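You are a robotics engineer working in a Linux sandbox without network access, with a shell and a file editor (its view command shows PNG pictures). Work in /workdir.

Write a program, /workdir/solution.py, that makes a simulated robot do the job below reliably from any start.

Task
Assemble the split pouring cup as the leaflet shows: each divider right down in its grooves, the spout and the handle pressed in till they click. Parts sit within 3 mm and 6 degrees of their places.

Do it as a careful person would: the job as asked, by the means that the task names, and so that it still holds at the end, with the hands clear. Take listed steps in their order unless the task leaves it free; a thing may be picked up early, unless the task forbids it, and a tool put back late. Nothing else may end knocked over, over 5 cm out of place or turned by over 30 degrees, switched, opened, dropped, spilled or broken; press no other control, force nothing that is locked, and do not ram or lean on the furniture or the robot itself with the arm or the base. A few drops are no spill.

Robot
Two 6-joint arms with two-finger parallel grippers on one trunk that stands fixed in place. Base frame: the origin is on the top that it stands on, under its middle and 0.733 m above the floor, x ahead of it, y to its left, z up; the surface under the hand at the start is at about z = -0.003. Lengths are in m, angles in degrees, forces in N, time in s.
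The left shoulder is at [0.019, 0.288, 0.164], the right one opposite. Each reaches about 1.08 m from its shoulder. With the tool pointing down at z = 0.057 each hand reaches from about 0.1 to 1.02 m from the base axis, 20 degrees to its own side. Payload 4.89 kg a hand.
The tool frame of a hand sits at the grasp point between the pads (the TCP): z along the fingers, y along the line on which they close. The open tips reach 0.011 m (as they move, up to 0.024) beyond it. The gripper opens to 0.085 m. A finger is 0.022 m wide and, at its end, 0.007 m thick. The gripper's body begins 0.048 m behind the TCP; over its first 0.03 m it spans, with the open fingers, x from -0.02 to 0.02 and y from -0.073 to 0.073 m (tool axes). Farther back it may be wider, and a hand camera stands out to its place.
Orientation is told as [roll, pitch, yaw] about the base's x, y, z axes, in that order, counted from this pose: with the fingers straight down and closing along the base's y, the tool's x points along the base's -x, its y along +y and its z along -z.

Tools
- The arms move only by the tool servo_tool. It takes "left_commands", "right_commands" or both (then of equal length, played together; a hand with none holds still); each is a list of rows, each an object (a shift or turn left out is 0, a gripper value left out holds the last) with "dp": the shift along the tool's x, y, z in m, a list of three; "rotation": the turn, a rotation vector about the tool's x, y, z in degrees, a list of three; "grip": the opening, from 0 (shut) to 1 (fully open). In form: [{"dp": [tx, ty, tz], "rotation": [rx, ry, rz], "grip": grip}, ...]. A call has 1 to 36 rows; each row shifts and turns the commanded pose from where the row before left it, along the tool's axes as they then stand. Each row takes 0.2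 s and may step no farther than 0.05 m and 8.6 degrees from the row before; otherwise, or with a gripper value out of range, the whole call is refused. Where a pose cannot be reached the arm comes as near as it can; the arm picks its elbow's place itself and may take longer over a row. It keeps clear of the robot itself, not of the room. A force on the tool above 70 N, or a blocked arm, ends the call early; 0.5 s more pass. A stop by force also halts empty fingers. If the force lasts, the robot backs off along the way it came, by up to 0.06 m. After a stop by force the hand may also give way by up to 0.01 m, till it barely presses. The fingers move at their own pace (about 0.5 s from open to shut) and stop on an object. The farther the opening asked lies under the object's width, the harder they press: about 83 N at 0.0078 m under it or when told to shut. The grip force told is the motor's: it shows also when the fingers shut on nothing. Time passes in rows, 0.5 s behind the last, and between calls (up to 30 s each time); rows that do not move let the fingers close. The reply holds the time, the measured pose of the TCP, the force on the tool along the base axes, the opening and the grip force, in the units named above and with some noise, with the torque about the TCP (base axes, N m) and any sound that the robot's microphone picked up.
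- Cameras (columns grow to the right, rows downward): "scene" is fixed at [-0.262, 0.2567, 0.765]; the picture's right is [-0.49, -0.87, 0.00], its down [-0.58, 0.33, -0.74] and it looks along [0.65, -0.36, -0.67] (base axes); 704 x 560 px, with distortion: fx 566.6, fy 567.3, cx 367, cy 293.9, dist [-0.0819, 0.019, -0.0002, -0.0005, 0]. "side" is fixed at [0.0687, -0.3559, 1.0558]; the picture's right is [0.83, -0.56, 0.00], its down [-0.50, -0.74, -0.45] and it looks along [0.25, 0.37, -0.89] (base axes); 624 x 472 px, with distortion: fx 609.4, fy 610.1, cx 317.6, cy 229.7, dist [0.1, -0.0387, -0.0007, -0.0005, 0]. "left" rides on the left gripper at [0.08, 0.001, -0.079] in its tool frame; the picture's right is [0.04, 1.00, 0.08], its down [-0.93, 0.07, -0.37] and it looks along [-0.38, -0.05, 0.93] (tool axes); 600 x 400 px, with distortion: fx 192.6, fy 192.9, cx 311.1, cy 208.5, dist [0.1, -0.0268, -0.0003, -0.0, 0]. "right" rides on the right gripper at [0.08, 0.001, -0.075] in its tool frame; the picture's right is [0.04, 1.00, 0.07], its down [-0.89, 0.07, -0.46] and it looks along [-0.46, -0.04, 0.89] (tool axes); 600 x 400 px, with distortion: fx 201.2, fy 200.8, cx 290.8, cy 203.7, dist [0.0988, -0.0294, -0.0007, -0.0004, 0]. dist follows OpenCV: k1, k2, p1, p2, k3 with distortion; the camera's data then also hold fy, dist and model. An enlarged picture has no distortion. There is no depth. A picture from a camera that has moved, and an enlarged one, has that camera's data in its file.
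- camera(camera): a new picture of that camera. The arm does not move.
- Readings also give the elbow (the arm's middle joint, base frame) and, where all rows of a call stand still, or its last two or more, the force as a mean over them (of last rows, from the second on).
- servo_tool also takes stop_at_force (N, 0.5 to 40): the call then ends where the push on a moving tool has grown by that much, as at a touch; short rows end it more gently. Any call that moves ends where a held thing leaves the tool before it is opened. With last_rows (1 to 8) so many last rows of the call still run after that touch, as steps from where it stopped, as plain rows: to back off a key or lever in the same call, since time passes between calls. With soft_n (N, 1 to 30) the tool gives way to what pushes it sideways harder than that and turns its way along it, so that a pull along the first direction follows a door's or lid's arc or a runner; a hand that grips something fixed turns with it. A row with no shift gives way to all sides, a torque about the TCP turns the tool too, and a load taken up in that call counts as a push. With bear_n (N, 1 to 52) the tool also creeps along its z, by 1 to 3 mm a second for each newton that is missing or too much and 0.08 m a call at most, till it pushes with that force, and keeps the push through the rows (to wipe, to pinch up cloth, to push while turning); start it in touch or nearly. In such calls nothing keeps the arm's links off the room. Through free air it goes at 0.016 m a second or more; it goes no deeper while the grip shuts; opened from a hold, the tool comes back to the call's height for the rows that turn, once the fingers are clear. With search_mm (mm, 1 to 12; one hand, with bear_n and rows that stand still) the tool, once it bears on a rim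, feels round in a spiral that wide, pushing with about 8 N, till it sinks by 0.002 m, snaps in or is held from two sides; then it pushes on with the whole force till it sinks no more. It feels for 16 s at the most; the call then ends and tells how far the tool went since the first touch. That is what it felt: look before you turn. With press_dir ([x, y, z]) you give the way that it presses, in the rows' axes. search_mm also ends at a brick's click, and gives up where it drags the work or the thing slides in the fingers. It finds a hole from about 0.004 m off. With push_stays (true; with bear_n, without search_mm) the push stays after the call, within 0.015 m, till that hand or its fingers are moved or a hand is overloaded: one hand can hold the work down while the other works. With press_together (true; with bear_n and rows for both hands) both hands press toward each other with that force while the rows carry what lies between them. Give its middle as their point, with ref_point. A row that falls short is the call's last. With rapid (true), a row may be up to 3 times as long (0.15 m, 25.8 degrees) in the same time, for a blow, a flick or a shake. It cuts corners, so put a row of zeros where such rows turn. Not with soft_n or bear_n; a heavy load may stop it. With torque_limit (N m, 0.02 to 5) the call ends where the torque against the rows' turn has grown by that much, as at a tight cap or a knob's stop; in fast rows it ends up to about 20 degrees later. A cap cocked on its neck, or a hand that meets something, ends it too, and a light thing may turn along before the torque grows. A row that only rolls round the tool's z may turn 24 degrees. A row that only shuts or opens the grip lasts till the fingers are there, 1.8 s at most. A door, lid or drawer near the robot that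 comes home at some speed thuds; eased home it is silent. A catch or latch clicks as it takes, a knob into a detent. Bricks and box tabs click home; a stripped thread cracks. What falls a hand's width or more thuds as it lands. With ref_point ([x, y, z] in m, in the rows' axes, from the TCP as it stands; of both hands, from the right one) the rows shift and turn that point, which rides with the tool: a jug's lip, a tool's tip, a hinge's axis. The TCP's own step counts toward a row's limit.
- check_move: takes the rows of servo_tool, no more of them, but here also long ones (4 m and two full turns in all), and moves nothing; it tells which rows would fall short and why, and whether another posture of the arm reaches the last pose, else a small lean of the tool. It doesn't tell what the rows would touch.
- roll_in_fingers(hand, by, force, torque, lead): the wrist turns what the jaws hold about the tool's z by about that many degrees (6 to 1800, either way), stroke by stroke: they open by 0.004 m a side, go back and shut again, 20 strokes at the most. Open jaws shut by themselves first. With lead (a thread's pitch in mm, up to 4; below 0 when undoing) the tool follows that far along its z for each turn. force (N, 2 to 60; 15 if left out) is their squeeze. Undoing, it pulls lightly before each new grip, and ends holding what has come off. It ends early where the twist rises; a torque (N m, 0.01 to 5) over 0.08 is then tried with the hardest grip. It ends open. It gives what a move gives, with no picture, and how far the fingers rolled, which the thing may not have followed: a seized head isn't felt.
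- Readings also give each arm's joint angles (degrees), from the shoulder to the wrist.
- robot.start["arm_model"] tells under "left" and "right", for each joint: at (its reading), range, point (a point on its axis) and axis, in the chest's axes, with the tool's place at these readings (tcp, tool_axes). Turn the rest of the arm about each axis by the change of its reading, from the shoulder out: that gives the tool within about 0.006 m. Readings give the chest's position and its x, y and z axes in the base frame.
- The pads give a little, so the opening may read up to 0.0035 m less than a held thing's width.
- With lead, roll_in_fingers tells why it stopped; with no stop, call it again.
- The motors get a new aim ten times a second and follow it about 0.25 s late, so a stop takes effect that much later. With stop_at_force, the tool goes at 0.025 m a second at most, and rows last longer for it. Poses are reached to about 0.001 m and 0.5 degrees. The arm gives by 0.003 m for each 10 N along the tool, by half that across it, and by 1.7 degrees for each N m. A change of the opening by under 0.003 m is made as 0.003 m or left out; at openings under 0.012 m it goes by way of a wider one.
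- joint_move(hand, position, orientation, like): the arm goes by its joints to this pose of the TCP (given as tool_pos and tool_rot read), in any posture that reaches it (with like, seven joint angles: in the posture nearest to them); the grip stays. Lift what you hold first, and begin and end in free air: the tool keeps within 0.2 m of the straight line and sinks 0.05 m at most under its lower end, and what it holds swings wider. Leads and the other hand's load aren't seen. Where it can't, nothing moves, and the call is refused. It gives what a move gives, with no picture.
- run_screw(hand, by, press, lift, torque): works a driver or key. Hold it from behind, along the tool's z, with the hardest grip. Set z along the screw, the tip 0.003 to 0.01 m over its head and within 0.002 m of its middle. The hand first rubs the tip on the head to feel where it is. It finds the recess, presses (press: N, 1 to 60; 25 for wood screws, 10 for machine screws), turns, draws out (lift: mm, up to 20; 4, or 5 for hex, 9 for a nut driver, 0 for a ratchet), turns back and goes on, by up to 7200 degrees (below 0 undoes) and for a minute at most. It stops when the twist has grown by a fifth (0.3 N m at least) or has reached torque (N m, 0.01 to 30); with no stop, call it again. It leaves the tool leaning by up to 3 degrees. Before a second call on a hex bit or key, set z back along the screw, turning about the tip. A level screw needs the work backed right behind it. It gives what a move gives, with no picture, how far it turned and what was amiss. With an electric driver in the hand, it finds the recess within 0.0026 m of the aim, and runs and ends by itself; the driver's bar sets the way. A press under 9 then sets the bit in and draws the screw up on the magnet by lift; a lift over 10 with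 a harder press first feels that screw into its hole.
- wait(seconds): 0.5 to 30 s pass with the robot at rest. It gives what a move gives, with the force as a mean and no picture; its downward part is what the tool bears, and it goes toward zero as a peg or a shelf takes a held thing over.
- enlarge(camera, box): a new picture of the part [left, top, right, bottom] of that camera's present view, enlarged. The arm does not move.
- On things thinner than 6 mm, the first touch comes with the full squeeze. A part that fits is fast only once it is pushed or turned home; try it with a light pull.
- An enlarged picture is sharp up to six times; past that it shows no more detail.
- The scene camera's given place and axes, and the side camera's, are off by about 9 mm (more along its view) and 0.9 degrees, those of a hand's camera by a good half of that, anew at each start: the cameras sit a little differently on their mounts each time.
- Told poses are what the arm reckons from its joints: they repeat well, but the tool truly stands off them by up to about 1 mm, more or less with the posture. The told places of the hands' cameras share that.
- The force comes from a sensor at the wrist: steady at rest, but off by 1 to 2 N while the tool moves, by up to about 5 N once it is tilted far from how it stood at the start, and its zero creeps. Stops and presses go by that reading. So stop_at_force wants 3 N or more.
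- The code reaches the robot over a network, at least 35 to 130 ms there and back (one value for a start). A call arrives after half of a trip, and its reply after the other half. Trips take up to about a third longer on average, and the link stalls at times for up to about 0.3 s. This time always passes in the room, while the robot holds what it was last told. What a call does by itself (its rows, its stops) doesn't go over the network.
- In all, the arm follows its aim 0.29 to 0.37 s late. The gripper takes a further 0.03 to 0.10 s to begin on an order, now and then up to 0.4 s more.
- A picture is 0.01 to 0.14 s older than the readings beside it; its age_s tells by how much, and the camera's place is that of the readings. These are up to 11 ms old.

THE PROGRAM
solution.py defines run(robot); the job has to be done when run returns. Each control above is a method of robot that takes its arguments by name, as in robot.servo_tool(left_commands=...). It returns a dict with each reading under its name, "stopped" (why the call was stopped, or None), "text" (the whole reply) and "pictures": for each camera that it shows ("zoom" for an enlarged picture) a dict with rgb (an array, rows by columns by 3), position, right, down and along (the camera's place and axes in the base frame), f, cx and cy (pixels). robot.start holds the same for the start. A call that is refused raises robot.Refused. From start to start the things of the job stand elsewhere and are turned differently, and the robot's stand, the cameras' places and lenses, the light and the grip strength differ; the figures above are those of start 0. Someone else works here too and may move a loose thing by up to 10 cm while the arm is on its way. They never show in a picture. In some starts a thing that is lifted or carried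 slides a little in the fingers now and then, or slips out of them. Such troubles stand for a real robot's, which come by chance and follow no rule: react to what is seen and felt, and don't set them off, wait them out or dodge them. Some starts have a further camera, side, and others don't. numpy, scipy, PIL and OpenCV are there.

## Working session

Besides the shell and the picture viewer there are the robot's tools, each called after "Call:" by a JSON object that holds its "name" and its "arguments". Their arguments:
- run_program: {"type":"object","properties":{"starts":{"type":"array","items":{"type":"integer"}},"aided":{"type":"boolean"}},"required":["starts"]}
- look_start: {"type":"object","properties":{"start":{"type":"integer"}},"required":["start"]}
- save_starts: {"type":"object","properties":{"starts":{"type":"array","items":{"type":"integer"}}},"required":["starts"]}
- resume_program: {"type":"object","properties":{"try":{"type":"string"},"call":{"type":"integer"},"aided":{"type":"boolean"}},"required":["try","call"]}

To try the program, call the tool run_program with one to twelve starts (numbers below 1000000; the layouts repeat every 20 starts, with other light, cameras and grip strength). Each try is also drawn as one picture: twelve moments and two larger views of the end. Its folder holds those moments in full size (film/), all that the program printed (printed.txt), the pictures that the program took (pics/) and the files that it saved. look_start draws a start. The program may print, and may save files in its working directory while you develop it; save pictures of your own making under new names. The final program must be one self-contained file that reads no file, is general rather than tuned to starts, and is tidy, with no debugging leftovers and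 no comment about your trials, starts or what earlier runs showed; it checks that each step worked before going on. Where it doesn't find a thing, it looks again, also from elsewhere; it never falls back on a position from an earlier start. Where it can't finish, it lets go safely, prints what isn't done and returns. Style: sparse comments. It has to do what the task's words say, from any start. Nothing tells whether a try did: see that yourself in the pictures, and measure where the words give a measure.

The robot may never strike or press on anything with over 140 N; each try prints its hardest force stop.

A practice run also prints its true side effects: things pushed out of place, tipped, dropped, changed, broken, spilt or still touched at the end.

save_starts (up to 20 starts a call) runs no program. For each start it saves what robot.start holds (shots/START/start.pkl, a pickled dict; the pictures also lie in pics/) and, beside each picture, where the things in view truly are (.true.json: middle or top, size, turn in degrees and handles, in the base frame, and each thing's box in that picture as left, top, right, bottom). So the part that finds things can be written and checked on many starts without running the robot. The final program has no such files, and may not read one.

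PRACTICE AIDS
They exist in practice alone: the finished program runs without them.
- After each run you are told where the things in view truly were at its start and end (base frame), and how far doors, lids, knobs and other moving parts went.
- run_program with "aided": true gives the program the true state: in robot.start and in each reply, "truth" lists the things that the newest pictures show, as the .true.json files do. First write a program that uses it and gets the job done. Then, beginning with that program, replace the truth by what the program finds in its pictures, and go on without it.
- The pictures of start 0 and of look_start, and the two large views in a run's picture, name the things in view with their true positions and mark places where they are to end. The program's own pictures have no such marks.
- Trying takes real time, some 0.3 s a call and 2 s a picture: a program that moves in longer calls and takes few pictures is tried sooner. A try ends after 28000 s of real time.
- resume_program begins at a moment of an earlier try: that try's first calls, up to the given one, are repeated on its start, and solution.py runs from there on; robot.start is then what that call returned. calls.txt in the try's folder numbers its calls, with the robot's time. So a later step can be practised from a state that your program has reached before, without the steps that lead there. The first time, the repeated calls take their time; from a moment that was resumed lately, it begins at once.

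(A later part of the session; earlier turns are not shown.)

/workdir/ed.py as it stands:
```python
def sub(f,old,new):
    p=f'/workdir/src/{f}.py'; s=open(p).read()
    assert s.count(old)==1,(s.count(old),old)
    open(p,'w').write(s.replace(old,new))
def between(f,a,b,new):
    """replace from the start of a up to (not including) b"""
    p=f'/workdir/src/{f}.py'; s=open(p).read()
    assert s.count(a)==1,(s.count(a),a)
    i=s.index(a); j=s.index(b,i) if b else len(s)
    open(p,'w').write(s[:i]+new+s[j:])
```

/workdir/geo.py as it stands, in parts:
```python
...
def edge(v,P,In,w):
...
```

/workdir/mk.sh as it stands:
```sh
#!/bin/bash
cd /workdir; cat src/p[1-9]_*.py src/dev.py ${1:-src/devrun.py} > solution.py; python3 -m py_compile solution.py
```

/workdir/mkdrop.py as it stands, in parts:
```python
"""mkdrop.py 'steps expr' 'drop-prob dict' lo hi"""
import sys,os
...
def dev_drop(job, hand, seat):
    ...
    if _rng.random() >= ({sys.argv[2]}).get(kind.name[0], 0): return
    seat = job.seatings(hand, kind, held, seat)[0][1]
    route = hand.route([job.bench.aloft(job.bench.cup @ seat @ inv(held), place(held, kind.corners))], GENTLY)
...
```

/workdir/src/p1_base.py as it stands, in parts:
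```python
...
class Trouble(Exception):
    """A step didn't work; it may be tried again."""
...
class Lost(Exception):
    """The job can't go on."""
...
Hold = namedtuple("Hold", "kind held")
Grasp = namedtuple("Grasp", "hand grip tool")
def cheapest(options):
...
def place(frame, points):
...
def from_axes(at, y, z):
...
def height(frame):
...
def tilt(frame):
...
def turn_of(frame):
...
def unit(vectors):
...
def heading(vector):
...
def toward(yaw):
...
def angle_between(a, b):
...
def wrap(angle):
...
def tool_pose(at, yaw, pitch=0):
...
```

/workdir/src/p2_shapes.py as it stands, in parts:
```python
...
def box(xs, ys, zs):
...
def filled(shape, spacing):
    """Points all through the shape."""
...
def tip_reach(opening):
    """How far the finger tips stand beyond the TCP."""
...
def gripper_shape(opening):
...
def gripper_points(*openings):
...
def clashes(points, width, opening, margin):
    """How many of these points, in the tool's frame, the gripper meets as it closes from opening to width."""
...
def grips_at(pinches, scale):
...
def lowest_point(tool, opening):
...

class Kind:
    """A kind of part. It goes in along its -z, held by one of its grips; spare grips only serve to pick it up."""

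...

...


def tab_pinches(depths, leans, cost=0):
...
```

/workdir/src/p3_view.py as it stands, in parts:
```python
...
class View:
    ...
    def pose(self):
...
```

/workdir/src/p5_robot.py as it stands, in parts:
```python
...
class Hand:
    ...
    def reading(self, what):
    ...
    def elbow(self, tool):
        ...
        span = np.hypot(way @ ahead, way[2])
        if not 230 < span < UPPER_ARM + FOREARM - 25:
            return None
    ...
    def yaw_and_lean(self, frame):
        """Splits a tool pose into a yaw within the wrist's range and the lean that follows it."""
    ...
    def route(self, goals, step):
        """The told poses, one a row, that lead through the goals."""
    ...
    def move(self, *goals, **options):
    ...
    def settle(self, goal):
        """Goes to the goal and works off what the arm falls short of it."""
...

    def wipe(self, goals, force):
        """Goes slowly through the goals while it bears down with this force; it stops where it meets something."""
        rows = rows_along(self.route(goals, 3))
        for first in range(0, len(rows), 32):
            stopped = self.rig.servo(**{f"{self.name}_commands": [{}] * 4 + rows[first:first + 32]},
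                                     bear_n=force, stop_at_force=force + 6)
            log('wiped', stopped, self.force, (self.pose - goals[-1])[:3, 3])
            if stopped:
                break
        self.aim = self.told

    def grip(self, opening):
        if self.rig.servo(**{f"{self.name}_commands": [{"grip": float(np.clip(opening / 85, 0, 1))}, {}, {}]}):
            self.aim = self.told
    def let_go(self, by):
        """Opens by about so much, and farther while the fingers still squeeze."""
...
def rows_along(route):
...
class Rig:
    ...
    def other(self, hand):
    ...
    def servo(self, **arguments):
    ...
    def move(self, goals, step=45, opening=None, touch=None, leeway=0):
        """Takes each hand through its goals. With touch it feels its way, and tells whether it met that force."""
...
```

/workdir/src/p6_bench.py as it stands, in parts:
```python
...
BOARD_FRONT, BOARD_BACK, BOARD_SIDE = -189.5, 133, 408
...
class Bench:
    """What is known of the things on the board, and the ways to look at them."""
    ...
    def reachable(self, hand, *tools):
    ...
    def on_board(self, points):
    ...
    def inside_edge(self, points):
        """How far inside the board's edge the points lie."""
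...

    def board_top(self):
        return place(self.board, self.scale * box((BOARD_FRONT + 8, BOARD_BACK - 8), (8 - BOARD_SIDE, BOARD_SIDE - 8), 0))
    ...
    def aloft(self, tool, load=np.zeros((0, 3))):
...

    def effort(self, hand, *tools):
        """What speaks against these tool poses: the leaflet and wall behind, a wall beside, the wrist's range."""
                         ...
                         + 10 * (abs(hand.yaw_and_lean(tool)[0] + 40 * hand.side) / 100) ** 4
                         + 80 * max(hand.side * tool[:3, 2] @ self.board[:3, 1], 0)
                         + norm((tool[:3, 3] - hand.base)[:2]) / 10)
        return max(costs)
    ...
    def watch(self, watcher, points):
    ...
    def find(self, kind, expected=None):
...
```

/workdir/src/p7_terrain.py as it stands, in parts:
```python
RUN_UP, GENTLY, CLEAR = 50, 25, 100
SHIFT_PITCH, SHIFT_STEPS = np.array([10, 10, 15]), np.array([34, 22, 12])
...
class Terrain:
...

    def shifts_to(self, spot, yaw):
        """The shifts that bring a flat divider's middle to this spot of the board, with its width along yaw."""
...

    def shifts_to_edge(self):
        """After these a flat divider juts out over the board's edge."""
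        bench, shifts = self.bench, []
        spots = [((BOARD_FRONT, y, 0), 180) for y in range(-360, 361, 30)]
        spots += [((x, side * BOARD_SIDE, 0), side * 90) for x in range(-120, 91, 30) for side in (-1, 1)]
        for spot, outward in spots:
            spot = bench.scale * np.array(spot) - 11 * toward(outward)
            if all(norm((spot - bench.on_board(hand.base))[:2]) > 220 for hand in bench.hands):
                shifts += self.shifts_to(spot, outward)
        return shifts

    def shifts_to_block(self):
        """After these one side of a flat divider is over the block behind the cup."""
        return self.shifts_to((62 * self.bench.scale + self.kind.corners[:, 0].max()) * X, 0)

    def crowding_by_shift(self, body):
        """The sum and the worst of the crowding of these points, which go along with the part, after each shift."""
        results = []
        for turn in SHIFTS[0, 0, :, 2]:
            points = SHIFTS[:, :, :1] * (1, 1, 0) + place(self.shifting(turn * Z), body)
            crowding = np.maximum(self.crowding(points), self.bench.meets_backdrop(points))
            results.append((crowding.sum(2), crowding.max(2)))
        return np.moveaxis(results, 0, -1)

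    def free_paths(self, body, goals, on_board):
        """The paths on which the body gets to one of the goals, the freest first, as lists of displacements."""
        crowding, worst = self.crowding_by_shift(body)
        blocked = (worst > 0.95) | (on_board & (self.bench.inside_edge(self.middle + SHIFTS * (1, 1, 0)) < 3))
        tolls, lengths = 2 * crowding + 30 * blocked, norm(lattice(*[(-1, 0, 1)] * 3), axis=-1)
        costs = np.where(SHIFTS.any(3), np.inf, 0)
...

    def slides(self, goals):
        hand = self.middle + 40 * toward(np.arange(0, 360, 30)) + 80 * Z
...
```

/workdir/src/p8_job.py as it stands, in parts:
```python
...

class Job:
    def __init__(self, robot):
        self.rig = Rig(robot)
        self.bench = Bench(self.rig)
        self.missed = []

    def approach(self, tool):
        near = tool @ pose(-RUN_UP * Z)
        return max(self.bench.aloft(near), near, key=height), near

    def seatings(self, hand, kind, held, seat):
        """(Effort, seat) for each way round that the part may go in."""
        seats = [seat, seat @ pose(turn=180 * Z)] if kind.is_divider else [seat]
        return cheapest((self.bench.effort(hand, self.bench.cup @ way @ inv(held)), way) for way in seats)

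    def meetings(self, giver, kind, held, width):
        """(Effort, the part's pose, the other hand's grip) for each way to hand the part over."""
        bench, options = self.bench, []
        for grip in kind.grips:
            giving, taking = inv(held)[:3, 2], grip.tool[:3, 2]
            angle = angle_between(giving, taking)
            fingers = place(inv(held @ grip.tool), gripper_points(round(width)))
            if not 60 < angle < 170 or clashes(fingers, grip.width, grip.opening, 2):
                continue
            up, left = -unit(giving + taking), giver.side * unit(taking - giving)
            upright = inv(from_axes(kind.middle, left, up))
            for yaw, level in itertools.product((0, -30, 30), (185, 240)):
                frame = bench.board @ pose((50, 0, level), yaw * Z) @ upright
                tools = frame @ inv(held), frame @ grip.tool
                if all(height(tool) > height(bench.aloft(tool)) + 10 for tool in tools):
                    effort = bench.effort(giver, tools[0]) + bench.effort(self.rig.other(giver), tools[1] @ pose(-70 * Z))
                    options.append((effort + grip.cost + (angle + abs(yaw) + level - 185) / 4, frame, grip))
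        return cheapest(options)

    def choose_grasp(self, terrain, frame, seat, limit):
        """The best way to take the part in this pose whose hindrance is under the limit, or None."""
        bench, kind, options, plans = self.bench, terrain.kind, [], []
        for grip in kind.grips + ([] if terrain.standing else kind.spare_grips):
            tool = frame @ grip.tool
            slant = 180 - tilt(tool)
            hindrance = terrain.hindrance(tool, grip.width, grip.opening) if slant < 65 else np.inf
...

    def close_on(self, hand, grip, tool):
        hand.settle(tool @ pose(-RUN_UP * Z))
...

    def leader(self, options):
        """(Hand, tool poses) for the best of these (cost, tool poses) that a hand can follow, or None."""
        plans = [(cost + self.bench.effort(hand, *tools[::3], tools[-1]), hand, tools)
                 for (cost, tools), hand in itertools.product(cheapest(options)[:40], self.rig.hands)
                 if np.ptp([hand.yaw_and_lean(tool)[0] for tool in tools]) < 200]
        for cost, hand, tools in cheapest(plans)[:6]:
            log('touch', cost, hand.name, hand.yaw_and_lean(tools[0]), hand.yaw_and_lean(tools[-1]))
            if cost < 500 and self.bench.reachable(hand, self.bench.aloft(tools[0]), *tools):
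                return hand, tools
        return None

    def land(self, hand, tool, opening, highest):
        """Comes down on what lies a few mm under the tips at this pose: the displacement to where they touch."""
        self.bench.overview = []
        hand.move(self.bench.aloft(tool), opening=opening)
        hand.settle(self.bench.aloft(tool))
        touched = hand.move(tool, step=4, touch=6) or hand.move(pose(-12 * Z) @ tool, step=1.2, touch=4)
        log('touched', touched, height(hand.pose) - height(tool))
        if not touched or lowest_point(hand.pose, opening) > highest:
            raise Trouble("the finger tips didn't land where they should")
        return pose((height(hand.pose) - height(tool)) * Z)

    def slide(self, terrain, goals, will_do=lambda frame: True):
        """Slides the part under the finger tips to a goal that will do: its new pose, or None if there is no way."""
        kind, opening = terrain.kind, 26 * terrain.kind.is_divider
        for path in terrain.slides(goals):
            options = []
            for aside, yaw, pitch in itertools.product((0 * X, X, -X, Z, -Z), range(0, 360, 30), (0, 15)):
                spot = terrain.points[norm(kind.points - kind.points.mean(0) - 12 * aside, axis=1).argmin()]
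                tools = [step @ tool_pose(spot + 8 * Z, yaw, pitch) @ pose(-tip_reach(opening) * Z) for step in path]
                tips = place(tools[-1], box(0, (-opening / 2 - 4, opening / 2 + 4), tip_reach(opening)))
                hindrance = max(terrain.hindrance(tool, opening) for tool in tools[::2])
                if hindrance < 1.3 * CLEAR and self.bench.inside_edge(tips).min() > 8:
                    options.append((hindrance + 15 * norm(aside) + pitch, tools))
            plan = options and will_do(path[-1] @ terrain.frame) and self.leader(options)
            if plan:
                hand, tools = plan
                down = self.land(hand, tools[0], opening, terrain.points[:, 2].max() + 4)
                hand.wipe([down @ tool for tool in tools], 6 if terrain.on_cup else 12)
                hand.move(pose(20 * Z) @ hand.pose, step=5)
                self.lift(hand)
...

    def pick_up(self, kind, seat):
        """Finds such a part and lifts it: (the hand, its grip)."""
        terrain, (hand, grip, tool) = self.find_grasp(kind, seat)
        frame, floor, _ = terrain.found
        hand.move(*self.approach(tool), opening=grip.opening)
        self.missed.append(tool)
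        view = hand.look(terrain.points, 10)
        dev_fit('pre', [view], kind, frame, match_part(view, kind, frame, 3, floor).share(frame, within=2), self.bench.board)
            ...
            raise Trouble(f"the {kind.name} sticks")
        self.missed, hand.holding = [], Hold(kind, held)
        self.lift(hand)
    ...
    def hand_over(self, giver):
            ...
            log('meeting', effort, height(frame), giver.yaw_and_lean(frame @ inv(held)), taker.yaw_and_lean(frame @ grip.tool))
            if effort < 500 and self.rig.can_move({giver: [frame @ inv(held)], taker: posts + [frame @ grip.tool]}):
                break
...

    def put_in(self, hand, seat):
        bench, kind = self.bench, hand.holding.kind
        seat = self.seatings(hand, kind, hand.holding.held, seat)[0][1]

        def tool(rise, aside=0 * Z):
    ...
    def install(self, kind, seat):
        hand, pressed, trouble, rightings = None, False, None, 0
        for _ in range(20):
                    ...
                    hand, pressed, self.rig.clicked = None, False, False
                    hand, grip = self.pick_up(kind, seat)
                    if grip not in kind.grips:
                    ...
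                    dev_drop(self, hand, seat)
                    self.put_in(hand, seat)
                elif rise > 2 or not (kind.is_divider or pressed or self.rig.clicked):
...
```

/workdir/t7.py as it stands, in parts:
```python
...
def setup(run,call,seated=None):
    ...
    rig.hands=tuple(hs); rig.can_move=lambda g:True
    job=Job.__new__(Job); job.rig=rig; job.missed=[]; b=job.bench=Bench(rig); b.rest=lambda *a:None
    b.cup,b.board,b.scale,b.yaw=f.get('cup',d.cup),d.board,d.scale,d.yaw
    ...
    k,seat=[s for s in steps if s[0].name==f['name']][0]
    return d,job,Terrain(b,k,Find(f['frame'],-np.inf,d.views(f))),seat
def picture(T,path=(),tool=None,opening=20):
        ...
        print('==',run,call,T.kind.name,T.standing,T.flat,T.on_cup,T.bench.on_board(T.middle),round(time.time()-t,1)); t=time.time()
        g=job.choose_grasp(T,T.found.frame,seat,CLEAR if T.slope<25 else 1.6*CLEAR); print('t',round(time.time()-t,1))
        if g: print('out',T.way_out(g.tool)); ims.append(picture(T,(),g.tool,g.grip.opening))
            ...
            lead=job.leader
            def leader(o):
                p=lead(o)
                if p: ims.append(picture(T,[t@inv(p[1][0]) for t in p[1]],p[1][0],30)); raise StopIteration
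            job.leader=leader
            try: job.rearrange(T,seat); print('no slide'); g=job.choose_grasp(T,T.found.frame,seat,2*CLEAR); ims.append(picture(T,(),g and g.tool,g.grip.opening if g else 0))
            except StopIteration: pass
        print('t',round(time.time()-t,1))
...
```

```bash
cd /workdir && python3 - <<'EOF'
from ed import *
sub('p5_robot',"if not 230 < span <","if not 185 < span <")
between('p5_robot',"    def wipe(self","    def grip(self",'''    def wipe(self, goals, force):
        """Goes slowly through the goals while it bears down with this force; it stops where it meets something."""
        commands, rows = f"{self.name}_commands", rows_along(self.route(goals, 3))
        self.rig.servo(**{commands: [{}] * 5}, bear_n=force)
        log('bearing', self.force, self.reading('wrist_torque'))
        for first in range(0, len(rows), 36):
            stopped = self.rig.servo(**{commands: rows[first:first + 36]}, bear_n=force, stop_at_force=7 + force / 4)
            log('wiped', stopped, self.force, (self.pose - goals[-1])[:3, 3], self.reading('wrist_torque'))
            if stopped:
                break
        self.aim = self.told

''')
between('p8_job',"class Job:","    def choose_grasp",'''class Job:
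    def __init__(self, robot):
        self.rig = Rig(robot)
        self.bench = Bench(self.rig)
        self.seat, self.tried, self.misses = None, [], 0

    def approach(self, tool):
        near = tool @ pose(-RUN_UP * Z)
        return max(self.bench.aloft(near), near, key=height), near

    def staleness(self, tool):
        return 120 * sum(np.abs((tool - old)[:3, 2:] * (20, 1)).max() < 6 for old in self.tried)

    def seating(self, hand, kind, held):
        """(Effort, seat) for the best way round that the part may go in; the other hand needs room to watch."""
        bench, options = self.bench, []
        for turn in (0, 180) if kind.is_divider else (0,):
            seat = self.seat @ pose(turn=turn * Z)
            tool = bench.cup @ seat @ inv(held)
            options.append((bench.effort(hand, tool) + 1000 * max(bench.lean_inward(hand, tool) - 0.3, 0), seat))
        return cheapest(options)[0]

    def meetings(self, giver, kind, held, width):
        """(Effort, the part's pose, the other hand's grip) for each way to hand the part over."""
        bench, taker, options = self.bench, self.rig.other(giver), []
        for grip in kind.grips:
            giving, taking = inv(held)[:3, 2], grip.tool[:3, 2]
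            angle = angle_between(giving, taking)
            fingers = place(inv(held @ grip.tool), gripper_points(round(width)))
            if not 60 < angle < 170 or clashes(fingers, grip.width, grip.opening, 2):
                continue
            cost = grip.cost + self.seating(taker, kind, inv(grip.tool))[0]
            upright = inv(from_axes(kind.middle, giver.side * unit(taking - giving), -unit(giving + taking)))
            for yaw, level in itertools.product((0, -30, 30), (185, 240)):
                frame = bench.board @ pose((50, 0, level), yaw * Z) @ upright
                tools = frame @ inv(held), frame @ grip.tool
                if all(height(tool) > height(bench.aloft(tool)) + 10 for tool in tools):
                    effort = bench.effort(giver, tools[0]) + bench.effort(taker, tools[1] @ pose(-70 * Z))
                    options.append((cost + effort + (angle + abs(yaw) + level - 185) / 4, frame, grip))
        return cheapest(options)

''')
between('p8_job',"    def choose_grasp","    def close_on",'''    def choose_grasp(self, terrain, frame, limit=CLEAR):
        """The best way to take the part in this pose whose hindrance is under the limit, or None."""
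        bench, kind, options, plans = self.bench, terrain.kind, [], []
        for grip in kind.grips + ([] if terrain.standing else kind.spare_grips):
            tool = frame @ grip.tool
            slant = 180 - tilt(tool)
            hindrance = terrain.hindrance(tool, grip.width, grip.opening) if slant < 65 else np.inf
            if hindrance < limit:
                options.append((grip.cost + slant + hindrance ** 2 / 40 + self.staleness(tool), grip, tool))
        for (cost, grip, tool), hand in itertools.product(cheapest(options)[:24], self.rig.hands):
            held = inv(grip.tool)
            lifted = bench.aloft(tool, place(held, kind.corners))
            effort = bench.effort(hand, tool, lifted)
            sequels = effort < TOO_HARD and ([self.seating(hand, kind, held)] if grip in kind.grips
                                             else self.meetings(hand, kind, held, grip.width))
            if sequels and sequels[0][0] < TOO_HARD:
                plans.append((cost + effort + sequels[0][0], Grasp(hand, grip, tool), lifted))
        for cost, grasp, lifted in cheapest(plans)[:12]:
            hand, grip, tool = grasp; log('plan', cost, hand.name, grip in kind.grips, grip.width, 'hindrance', terrain.hindrance(tool, grip.width, grip.opening), place(grip.tool, tip_reach(grip.width) * Z), grip.tool[:3, 2], hand.yaw_and_lean(tool))
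            if bench.reachable(grasp.hand, *self.approach(grasp.tool), grasp.tool, lifted):
                return grasp
        return None

    def squeeze(self, hand, grip, by=8):
        hand.grip(grip.width - by)
        log('gripped', hand.name, hand.opening, grip.width, hand.force, hand.reading('grasp_force'))
        if abs(hand.opening - grip.width) > 1.1 + grip.width / 25 or hand.reading("grasp_force") < 10:
            raise Trouble("the grip missed")

''')
between('p8_job',"    def leader","    def pick_up",'''    def leader(self, options):
        """(Hand, option) for the best of these (cost, tool poses, ...) that a hand can follow, or None."""
        plans = [(option[0] + self.bench.effort(hand, *option[1][::3], option[1][-1]), hand, option)
                 for option, hand in itertools.product(cheapest(options)[:40], self.rig.hands)
                 if np.ptp([hand.yaw_and_lean(tool)[0] for tool in option[1]]) < 200]
        for cost, hand, (_, tools, *more) in cheapest(plans)[:6]:
            log('touch', cost, hand.name, hand.yaw_and_lean(tools[0])[0], hand.yaw_and_lean(tools[-1]), self.bench.on_board(tools[0][:3, 3]), self.bench.on_board(tools[-1][:3, 3]))
            if cost < 2 * TOO_HARD and self.bench.reachable(hand, self.bench.aloft(tools[0]), *tools):
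                return hand, tools, *more
        return None

    def land(self, hand, tool, opening, highest):
        """Comes down on what lies a few mm under the tips at this pose: the displacement to where they touch."""
        self.bench.overview = []
        self.tried.append(tool)
        hand.move(self.bench.aloft(tool), opening=opening)
        hand.settle(self.bench.aloft(tool))
        touched = hand.move(tool, step=4, touch=6) or hand.move(pose(-12 * Z) @ tool, step=1.2, touch=4)
        log('touched', touched, height(hand.pose) - height(tool), opening)
        if not touched or lowest_point(hand.pose, opening) > highest:
            raise Trouble("the finger tips didn't land where they should")
        return pose((height(hand.pose) - height(tool)) * Z)

    def stroke(self, hand, tools, opening, highest, force):
        down = self.land(hand, tools[0], opening, highest)
        hand.wipe([down @ tool for tool in tools], force)
        hand.move(pose(20 * Z) @ hand.pose, step=5)
        self.lift(hand)

    def slide(self, terrain, goals, to_grip=True):
        """Slides a flat divider under the finger tips to one of the goals: its new pose, or None if there is no way."""
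        for path in terrain.free_paths(goals):
            options, turn = [], norm(turn_of(path[-1]))
            holds = [(52, 0 * X), (26, 0 * X), (26, X), (26, -X), (26, Z), (26, -Z)]
            for (opening, aside), yaw, pitch in itertools.product(holds, range(0, 360, 30), (0, 15)):
                spot = place(terrain.frame, terrain.kind.depth / 2 * Z + 12 * aside)
                tools = [step @ tips_over(spot, yaw, pitch, opening) for step in path]
                hindrance = max(terrain.hindrance(tool, opening) for tool in tools[::2])
                if hindrance < 1.3 * CLEAR and self.bench.bears(tools[-1], opening):
                    options.append((hindrance + 15 * norm(aside) + pitch + 100 * min(turn, 40) / opening, tools, opening))
            frame = path[-1] @ terrain.frame
            plan = options and (not to_grip or self.choose_grasp(terrain, frame)) and self.leader(options)
            if plan:
                self.stroke(*plan, terrain.middle[2] + 6, 6 if terrain.on_cup else 18)
                return frame
        return None

    def shove(self, terrain):
        """Pushes the part from behind, toward the open front of the board: its new pose, or None if there is no way."""
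        bench, options, opening = self.bench, [], 10
        for yaw, length in itertools.product(bench.yaw + np.arange(0, 360, 20), (45, 90)):
            way = toward(yaw)
            goal = terrain.middle + length * way
            swept = terrain.outline + np.linspace(0 * way, length * way, length // 10)[:, None]
            cost = 600 * (terrain.crowding(swept) ** 4).mean() + norm(bench.on_board(goal)[:2] - (-115, 0)) + bench.on_board(goal)[0]
            if bench.inside_edge(goal) < 45:
                continue
            spot = terrain.middle + (((terrain.points - terrain.middle) @ way).min() - 24) * way
            spot[2] = height(bench.board)
            for turn, pitch in itertools.product((0, 90, 180, 270), (0, 15)):
                tools = [pose(t * way) @ tips_over(spot, yaw + turn, pitch, opening) for t in np.linspace(0, length + 10, 7)]
                hindrance = max(terrain.hindrance(tool, opening) for tool in tools)
                if hindrance < 1.5 * CLEAR and bench.bears(tools[0], opening):
                    options.append((cost + hindrance + pitch + self.staleness(tools[0]), tools, pose(length * way)))
        plan = self.leader(options)
        if plan:
            hand, tools, shift = plan
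            self.stroke(hand, tools, opening, height(bench.board) + 4, 4)
            return shift @ terrain.frame
        return None

    def ferry(self, terrain):
        """Nips a divider's tab with the very tips, which holds for a short way, and lays it on the board's edge."""
        bench, grip = self.bench, terrain.tab_grip
        nips = [nip for nip in terrain.nips() if terrain.hindrance(nip, grip.opening) < CLEAR]
        up = pose(-terrain.level * Z)
        shifts = [up @ terrain.shifting(shift) for shift in terrain.shifts_to_edge()]
        shifts.sort(key=lambda shift: norm(turn_of(shift)) + norm(place(shift, terrain.middle) - terrain.middle) / 4
                    + 30 * terrain.crowding(place(pose(12 * Z) @ shift, terrain.outline)).sum())
        for shift in shifts[:12]:
            frame = shift @ terrain.frame
            plan = nips and (not terrain.flat or self.choose_grasp(terrain, frame)) and self.leader(
                [(0, [nip, bench.aloft(nip), bench.aloft(shift @ nip), shift @ nip]) for nip in nips])
            if plan:
                hand, (nip, *way) = plan
                nip = self.land(hand, nip, grip.opening, terrain.points[:, 2].min() + 4) @ nip
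                hand.move(pose(-2.5 * Z) @ nip)
                self.squeeze(hand, grip, 4)
                hand.move(*way[:2], pose(30 * Z) @ shift @ nip)
                hand.move(pose(Z) @ shift @ nip, step=10)
                hand.let_go(8)
                self.lift(hand)
                return frame
        return None

    def rearrangements(self, terrain, attempt):
        """Tries one means after another to make the part easier to grip; each gives its new pose or None."""
        if terrain.on_cup and terrain.flat:
            yield self.slide(terrain, 25 * toward(np.arange(0, 360, 20)))
        if terrain.on_cup or terrain.standing:
            return
        can_nip = terrain.kind.is_divider and terrain.slope < 20
        if can_nip and attempt % 4 == 3:
            yield self.ferry(terrain)
        if terrain.level > -7:
            yield self.slide(terrain, terrain.shifts_to_edge()) if terrain.flat else self.shove(terrain)
        if can_nip:
            yield self.ferry(terrain)
        if terrain.flat:
            yield self.slide(terrain, terrain.shifts_to_free_tab(), to_grip=False)
            yield self.shove(terrain)

    def find_grasp(self, kind):
        """Finds such a part and, if need be, rearranges it till it can be gripped: (terrain, grasp)."""
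        expected = None
        for attempt in range(12):
            terrain = Terrain(self.bench, kind, self.bench.find(kind, expected))
            log('terrain', terrain.standing, terrain.slope, terrain.on_cup)
            grasp = self.misses < 2 and self.choose_grasp(terrain, terrain.frame, CLEAR * (1.3 if terrain.slope > 25 else 1))
            if not grasp:
                expected = next((frame for frame in self.rearrangements(terrain, attempt) if frame is not None), None)
                grasp = expected is None and self.choose_grasp(terrain, terrain.frame, 2 * CLEAR)
            if grasp:
                return terrain, grasp
            self.misses = 0
        raise Lost(f"the {kind.name} can't be gripped where it lies")

''')
sub('p8_job',"def pick_up(self, kind, seat):","def pick_up(self, kind):")
sub('p8_job',"self.find_grasp(kind, seat)","self.find_grasp(kind)")
sub('p8_job',"        self.missed.append(tool)\n","        self.tried.append(tool)\n        self.misses += 1\n")
sub('p8_job',"self.missed, hand.holding = [], Hold(kind, held)","self.tried, self.misses, hand.holding = [], 0, Hold(kind, held)")
sub('p8_job',"if effort < 500 and self.rig.can_move","if effort < TOO_HARD and self.rig.can_move")
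sub('p8_job',"""    def put_in(self, hand, seat):
        bench, kind = self.bench, hand.holding.kind
        seat = self.seatings(hand, kind, hand.holding.held, seat)[0][1]
""","""    def put_in(self, hand):
        bench, kind = self.bench, hand.holding.kind
        _, seat = self.seating(hand, kind, hand.holding.held)
""")
sub('p8_job',"hand, pressed, trouble, rightings = None, False, None, 0","self.seat, hand, pressed, trouble, rightings = seat, None, False, None, 0")
sub('p8_job',"self.pick_up(kind, seat)","self.pick_up(kind)")
sub('p8_job',"self.put_in(hand, seat)","self.put_in(hand)")

sub('p6_bench',"""                         + 80 * max(hand.side * tool[:3, 2] @ self.board[:3, 1], 0)
""","""                         + 80 * max(self.lean_inward(hand, tool), 0)
""")
sub('p6_bench',"""    def effort(self""","""    def lean_inward(self, hand, tool):
        return hand.side * tool[:3, 2] @ self.board[:3, 1]

    def effort(self""")
sub('p6_bench',"""    def board_top(self""","""    def bears(self, tool, opening):
        \"\"\"Whether the board is under both finger tips.\"\"\"
        return self.inside_edge(place(tool, box(0, (-opening / 2 - 4, opening / 2 + 4), tip_reach(opening)))).min() > 6

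    def board_top(self""")
sub('p2_shapes',"""class Kind:""","""def tips_over(spot, yaw, pitch, opening):
    return tool_pose(spot + 8 * Z, yaw, pitch) @ pose(-tip_reach(opening) * Z)


class Kind:""")
sub('p7_terrain',"RUN_UP, GENTLY, CLEAR = 50, 25, 100","RUN_UP, GENTLY, CLEAR, TOO_HARD = 50, 25, 100, 500")
between('p7_terrain',"    def shifts_to(self","    def crowding_by_shift",'''    def shifts_to_edge(self):
        """After these a flat divider juts out over the board's edge, with a side or with its tab."""
        bench, shifts = self.bench, []
        spots = [((BOARD_FRONT, y, 0), 180) for y in range(-360, 361, 30)]
        spots += [((x, side * BOARD_SIDE, 0), side * 90) for x in range(-120, 91, 30) for side in (-1, 1)]
        for (spot, outward), turn in itertools.product(spots, (-90, 0, 90)):
            spot = bench.scale * np.array(spot) - 11 * toward(outward)
            if all(norm((spot - bench.on_board(hand.base))[:2]) > 220 for hand in bench.hands):
                way = place(bench.board, spot) - self.middle
                shifts.append((*way[:2], wrap(bench.yaw + outward + turn - heading(self.frame[:3, 2]))))
        return np.array(shifts)

    @property
    def tab_grip(self):
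        return grips_at(tab_pinches((0,), (0,)), self.bench.scale)[0]

    def nips(self):
        """The tool poses with the tips astride a lying divider's tab."""
        spot = np.append(place(self.frame, self.kind.crown - 5 * Z)[:2], self.points[:, 2].min())
        return [tips_over(spot, heading(self.frame[:3, 2]) + turn, 0, self.tab_grip.opening) for turn in (0, 180)]

    def shifts_to_free_tab(self):
        fingers = place(self.nips()[0], filled(gripper_shape(self.tab_grip.opening + 8)[:-2], 25))
        return SHIFTS[(self.crowding_by_shift(fingers)[1] < 0.05) & (norm(SHIFTS, axis=3) > 20)]

''')
sub('p7_terrain','''    def free_paths(self, body, goals, on_board):
        """The paths on which the body gets to one of the goals, the freest first, as lists of displacements."""
        crowding, worst = self.crowding_by_shift(body)
        blocked = (worst > 0.95) | (on_board & (self.bench.inside_edge(self.middle + SHIFTS * (1, 1, 0)) < 3))
''','''    def free_paths(self, goals):
        """The paths on which the part slides to one of these shifts, the freest first, as lists of displacements."""
        hand = self.middle + 40 * toward(np.arange(0, 360, 30)) + 80 * Z
        crowding, worst = self.crowding_by_shift(np.vstack([self.outline, hand]))
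        blocked = (worst > 0.95) | (self.bench.inside_edge(self.middle + SHIFTS * (1, 1, 0)) < 3)
''')
s=open('src/p7_terrain.py').read(); open('src/p7_terrain.py','w').write(s[:s.index("    def slides(self")].rstrip()+"\n\n\n")
s=open('mkdrop.py').read().replace("seat = job.seatings(hand, kind, held, seat)[0][1]","seat = job.seating(hand, kind, held)[1]"); open('mkdrop.py','w').write(s)
s=open('t7.py').read().replace("job.missed=[];","job.tried=[]; job.misses=0;").replace("    return d,job,Terrain","    job.seat=seat\n    return d,job,Terrain").replace("T.found.frame,seat,CLEAR if T.slope<25 else 1.6*CLEAR","T.found.frame,CLEAR if T.slope<25 else 1.3*CLEAR").replace("T.found.frame,seat,2*CLEAR","T.found.frame,2*CLEAR").replace("job.rearrange(T,seat)","list(job.rearrangements(T,0))").replace("raise StopIteration","raise KeyError").replace("except StopIteration","except KeyError")
open('t7.py','w').write(s)
EOF
./mk.sh; python3 t7.py 019_start9 84 019_start9 140 019_start9 232 015_start15 335 018_start1 84 019_start1 117 | cut -c1-220 | grep -v "^slide"
```

```text
== 019_start9 84 wide divider False False False [   2.53 -103.79   11.99] 1.7
t 0.1
touch 175.6 right 80.6 (80.60473527279453, array([ 0.,  0., -0.])) [  80.72 -132.25   32.  ] [-13.24 -98.05  32.  ]
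t 1.4
== 019_start9 140 wide divider False True False [ 79.03 -91.17   1.98] 1.5
t 0.0
plan 232.2 right False 72.3 hindrance 0.0 [ 38.05 -11.    36.14] [ 0. -1.  0.] (10.604580594846112, array([-0.08,  0.21, -0.  ]))
touch 59.2 right 59.9 (100.60473527279456, array([0., 0., 0.])) [105.27 -60.72  31.11] [-178.73  -49.9    30.55]
t 9.6
== 019_start9 232 wide divider False False False [ 38.96 -92.29  12.65] 1.5
t 0.0
touch 234.2 right 100.6 (100.60473527279456, array([ 0.,  0., -0.])) [113.89 -92.29  32.  ] [ 13.89 -92.29  32.  ]
t 1.3
== 015_start15 335 medium divider False False False [  -1.67 -192.57   36.46] 1.4
t 0.1
no slide
plan 718.4 left True 2.4 hindrance 143.1 [32.34  0.   62.2 ] [-0.77  0.   -0.64] (4.566468682895248, array([-42.78, -41.64,  -0.  ]))
t 2.3
== 018_start1 84 spout False False False [  -7.01 -127.09   16.85] 1.5
t 0.1
touch 165.7 right 96.3 (96.26102575496162, array([ 0., 15., -0.])) [  36.52 -120.88   31.18] [ -63.48 -120.88   31.18]
t 1.5
== 019_start1 117 wide divider False True False [-177.15  -95.98    1.59] 1.6
t 0.0
plan 235.7 left False 74.9 hindrance 0.0 [-39.44 -16.    37.46] [ 0. -1.  0.] (6.290941212871871, array([-0.13,  0.77, -0.  ]))
touch 106.9 right -30.0 (6.905608122007806, array([ 0.,  0., -0.])) [-171.51  -88.47   30.64] [-185.66  -84.01   30.64]
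t 11.0
```

View /workdir/v/a.png

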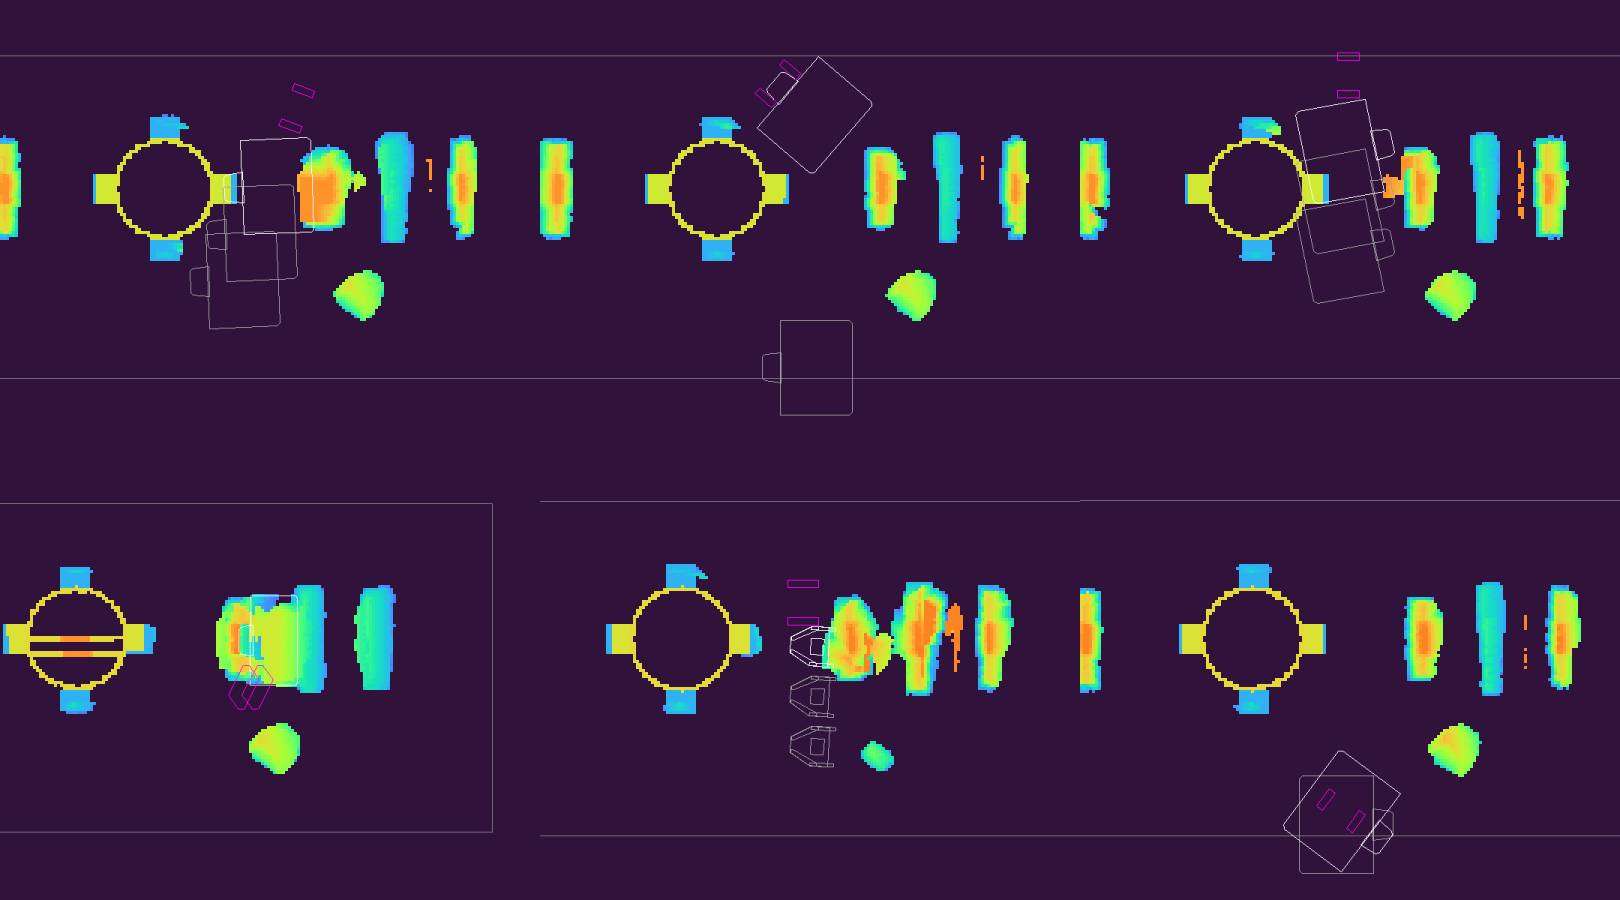

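```bash
cd /workdir && python3 mkdrop.py 'steps[:3]' "{'w':1,'m':1}" 0.35 0.95
```

```text
(no output)
```

Call:
{"name": "run_program", "arguments": {"starts": [1,9,15,7]}}

```text
start 1: the program ran to its end; ended at 619 s after 403 calls; force stops 0; side effects: none; picture: runs/020_start1/film.png
truly, at the start (base frame, m): wide divider middle [0.405, -0.253, 0.059], turned -84.0 degrees; medium divider middle [0.36, 0.148, 0.059], turned -84.0 degrees; medium divider middle [0.412, -0.322, 0.059], turned -84.0 degrees; narrow divider middle [0.397, -0.185, 0.059], turned -84.0 degrees; narrow divider middle [0.352, 0.216, 0.059], turned -84.0 degrees; cup spout middle [0.293, -0.234, 0.047], turned -124.0 degrees; cup handle middle [0.233, 0.181, 0.051], turned -159.0 degrees; split cup leaflet middle [0.623, -0.004, 0.125], turned -84.0 degrees; split pouring cup middle [0.378, -0.017, 0.048], turned -174.0 degrees; split cup work board middle [0.349, -0.021, 0.033], turned -84.0 degrees
truly, at the end (base frame, m): wide divider middle [0.377, -0.018, 0.059], turned 5.0 degrees; medium divider middle [0.361, -0.02, 0.059], turned 5.0 degrees; medium divider middle [0.394, -0.016, 0.059], turned 5.0 degrees; narrow divider middle [0.397, -0.185, 0.059], turned -84.0 degrees; narrow divider middle [0.352, 0.216, 0.059], turned -84.0 degrees; cup spout middle [0.293, -0.234, 0.047], turned -124.0 degrees; cup handle middle [0.233, 0.181, 0.051], turned -159.0 degrees
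wide divider: test drop at 0.90
medium divider: test drop at 0.45
medium divider: test drop at 0.35
The cup is assembled.

start 9: the program ran to its end; ended at 851 s after 537 calls; force stops 0; side effects: none; picture: runs/020_start9/film.png
truly, at the start (base frame, m): wide divider middle [0.436, -0.218, 0.058], turned -79.0 degrees; medium divider middle [0.365, 0.164, 0.058], turned -79.0 degrees; medium divider middle [0.449, -0.284, 0.058], turned -79.0 degrees; narrow divider middle [0.424, -0.153, 0.058], turned -79.0 degrees; narrow divider middle [0.352, 0.229, 0.058], turned -79.0 degrees; cup spout middle [0.328, -0.207, 0.046], turned -119.0 degrees; cup handle middle [0.24, 0.187, 0.05], turned -154.0 degrees; split cup leaflet middle [0.629, 0.028, 0.127], turned -80.0 degrees; split pouring cup middle [0.394, 0.007, 0.047], turned -169.0 degrees; split cup work board middle [0.366, 0.001, 0.033], turned -79.0 degrees
truly, at the end (base frame, m): wide divider middle [0.394, 0.006, 0.058], turned 9.0 degrees; medium divider middle [0.378, 0.004, 0.058], turned 9.0 degrees; medium divider middle [0.409, 0.008, 0.058], turned -171.0 degrees; narrow divider middle [0.424, -0.153, 0.058], turned -79.0 degrees; narrow divider middle [0.352, 0.229, 0.058], turned -79.0 degrees; cup spout middle [0.328, -0.207, 0.046], turned -119.0 degrees; cup handle middle [0.24, 0.187, 0.05], turned -154.0 degrees
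wide divider: test drop at 0.77
medium divider: test drop at 0.53
medium divider: test drop at 0.73
The cup is assembled.

start 15: the program ran to its end; ended at 612 s after 409 calls; force stops 0; side effects: none; picture: runs/020_start15/film.png
truly, at the start (base frame, m): wide divider middle [0.25, -0.151, 0.056], turned -104.0 degrees; medium divider middle [0.343, 0.235, 0.056], turned -104.0 degrees; medium divider middle [0.235, -0.216, 0.056], turned -104.0 degrees; narrow divider middle [0.266, -0.085, 0.056], turned -104.0 degrees; narrow divider middle [0.359, 0.301, 0.056], turned -104.0 degrees; cup spout middle [0.154, -0.095, 0.044], turned -144.0 degrees; cup handle middle [0.237, 0.308, 0.048], turned -179.0 degrees; split cup leaflet middle [0.53, 0.022, 0.123], turned -104.0 degrees; split pouring cup middle [0.305, 0.076, 0.045], turned 166.0 degrees
truly, at the end (base frame, m): wide divider middle [0.306, 0.076, 0.056], turned 168.0 degrees; medium divider middle [0.321, 0.074, 0.056], turned 168.0 degrees; medium divider middle [0.29, 0.078, 0.056], turned 168.0 degrees; narrow divider middle [0.266, -0.085, 0.056], turned -104.0 degrees; narrow divider middle [0.359, 0.301, 0.056], turned -104.0 degrees; cup spout middle [0.154, -0.095, 0.044], turned -144.0 degrees; cup handle middle [0.237, 0.308, 0.048], turned -179.0 degrees
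wide divider: test drop at 0.65
medium divider: test drop at 0.53
medium divider: test drop at 0.83
The cup is assembled.

start 7: the program ran to its end; ended at 827 s after 537 calls; force stops 1, the hardest at 70 N; side effects: none; picture: runs/020_start7/film.png
truly, at the start (base frame, m): wide divider middle [0.397, -0.222, 0.057], turned -76.0 degrees; medium divider middle [0.306, 0.147, 0.057], turned -76.0 degrees; medium divider middle [0.413, -0.285, 0.057], turned -76.0 degrees; narrow divider middle [0.382, -0.159, 0.057], turned -76.0 degrees; narrow divider middle [0.291, 0.21, 0.057], turned -76.0 degrees; cup spout middle [0.291, -0.217, 0.045], turned -116.0 degrees; cup handle middle [0.184, 0.162, 0.049], turned -151.0 degrees; split cup leaflet middle [0.57, 0.056, 0.127], turned -77.0 degrees; split pouring cup middle [0.344, -0.005, 0.046], turned -166.0 degrees; split cup work board middle [0.317, -0.012, 0.032], turned -76.0 degrees
truly, at the end (base frame, m): wide divider middle [0.344, -0.005, 0.057], turned -171.0 degrees; medium divider middle [0.328, -0.008, 0.057], turned -171.0 degrees; medium divider middle [0.358, -0.003, 0.057], turned 9.0 degrees; narrow divider middle [0.381, -0.16, 0.057], turned -76.0 degrees; narrow divider middle [0.291, 0.21, 0.057], turned -76.0 degrees; cup spout middle [0.291, -0.217, 0.045], turned -116.0 degrees; cup handle middle [0.184, 0.162, 0.049], turned -151.0 degrees
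wide divider: test drop at 0.49
medium divider: test drop at 0.86
medium divider: stopped in row 7 (right hand): the held thing left the tool; the commanded pose is now the measured one
medium divider: test drop at 0.91
medium divider: stopped in row 4 (right hand): the force on the tool passed its limit at 70 N (the readings are from after the stop); the commanded pose is now the measured one
The cup is assembled.
```

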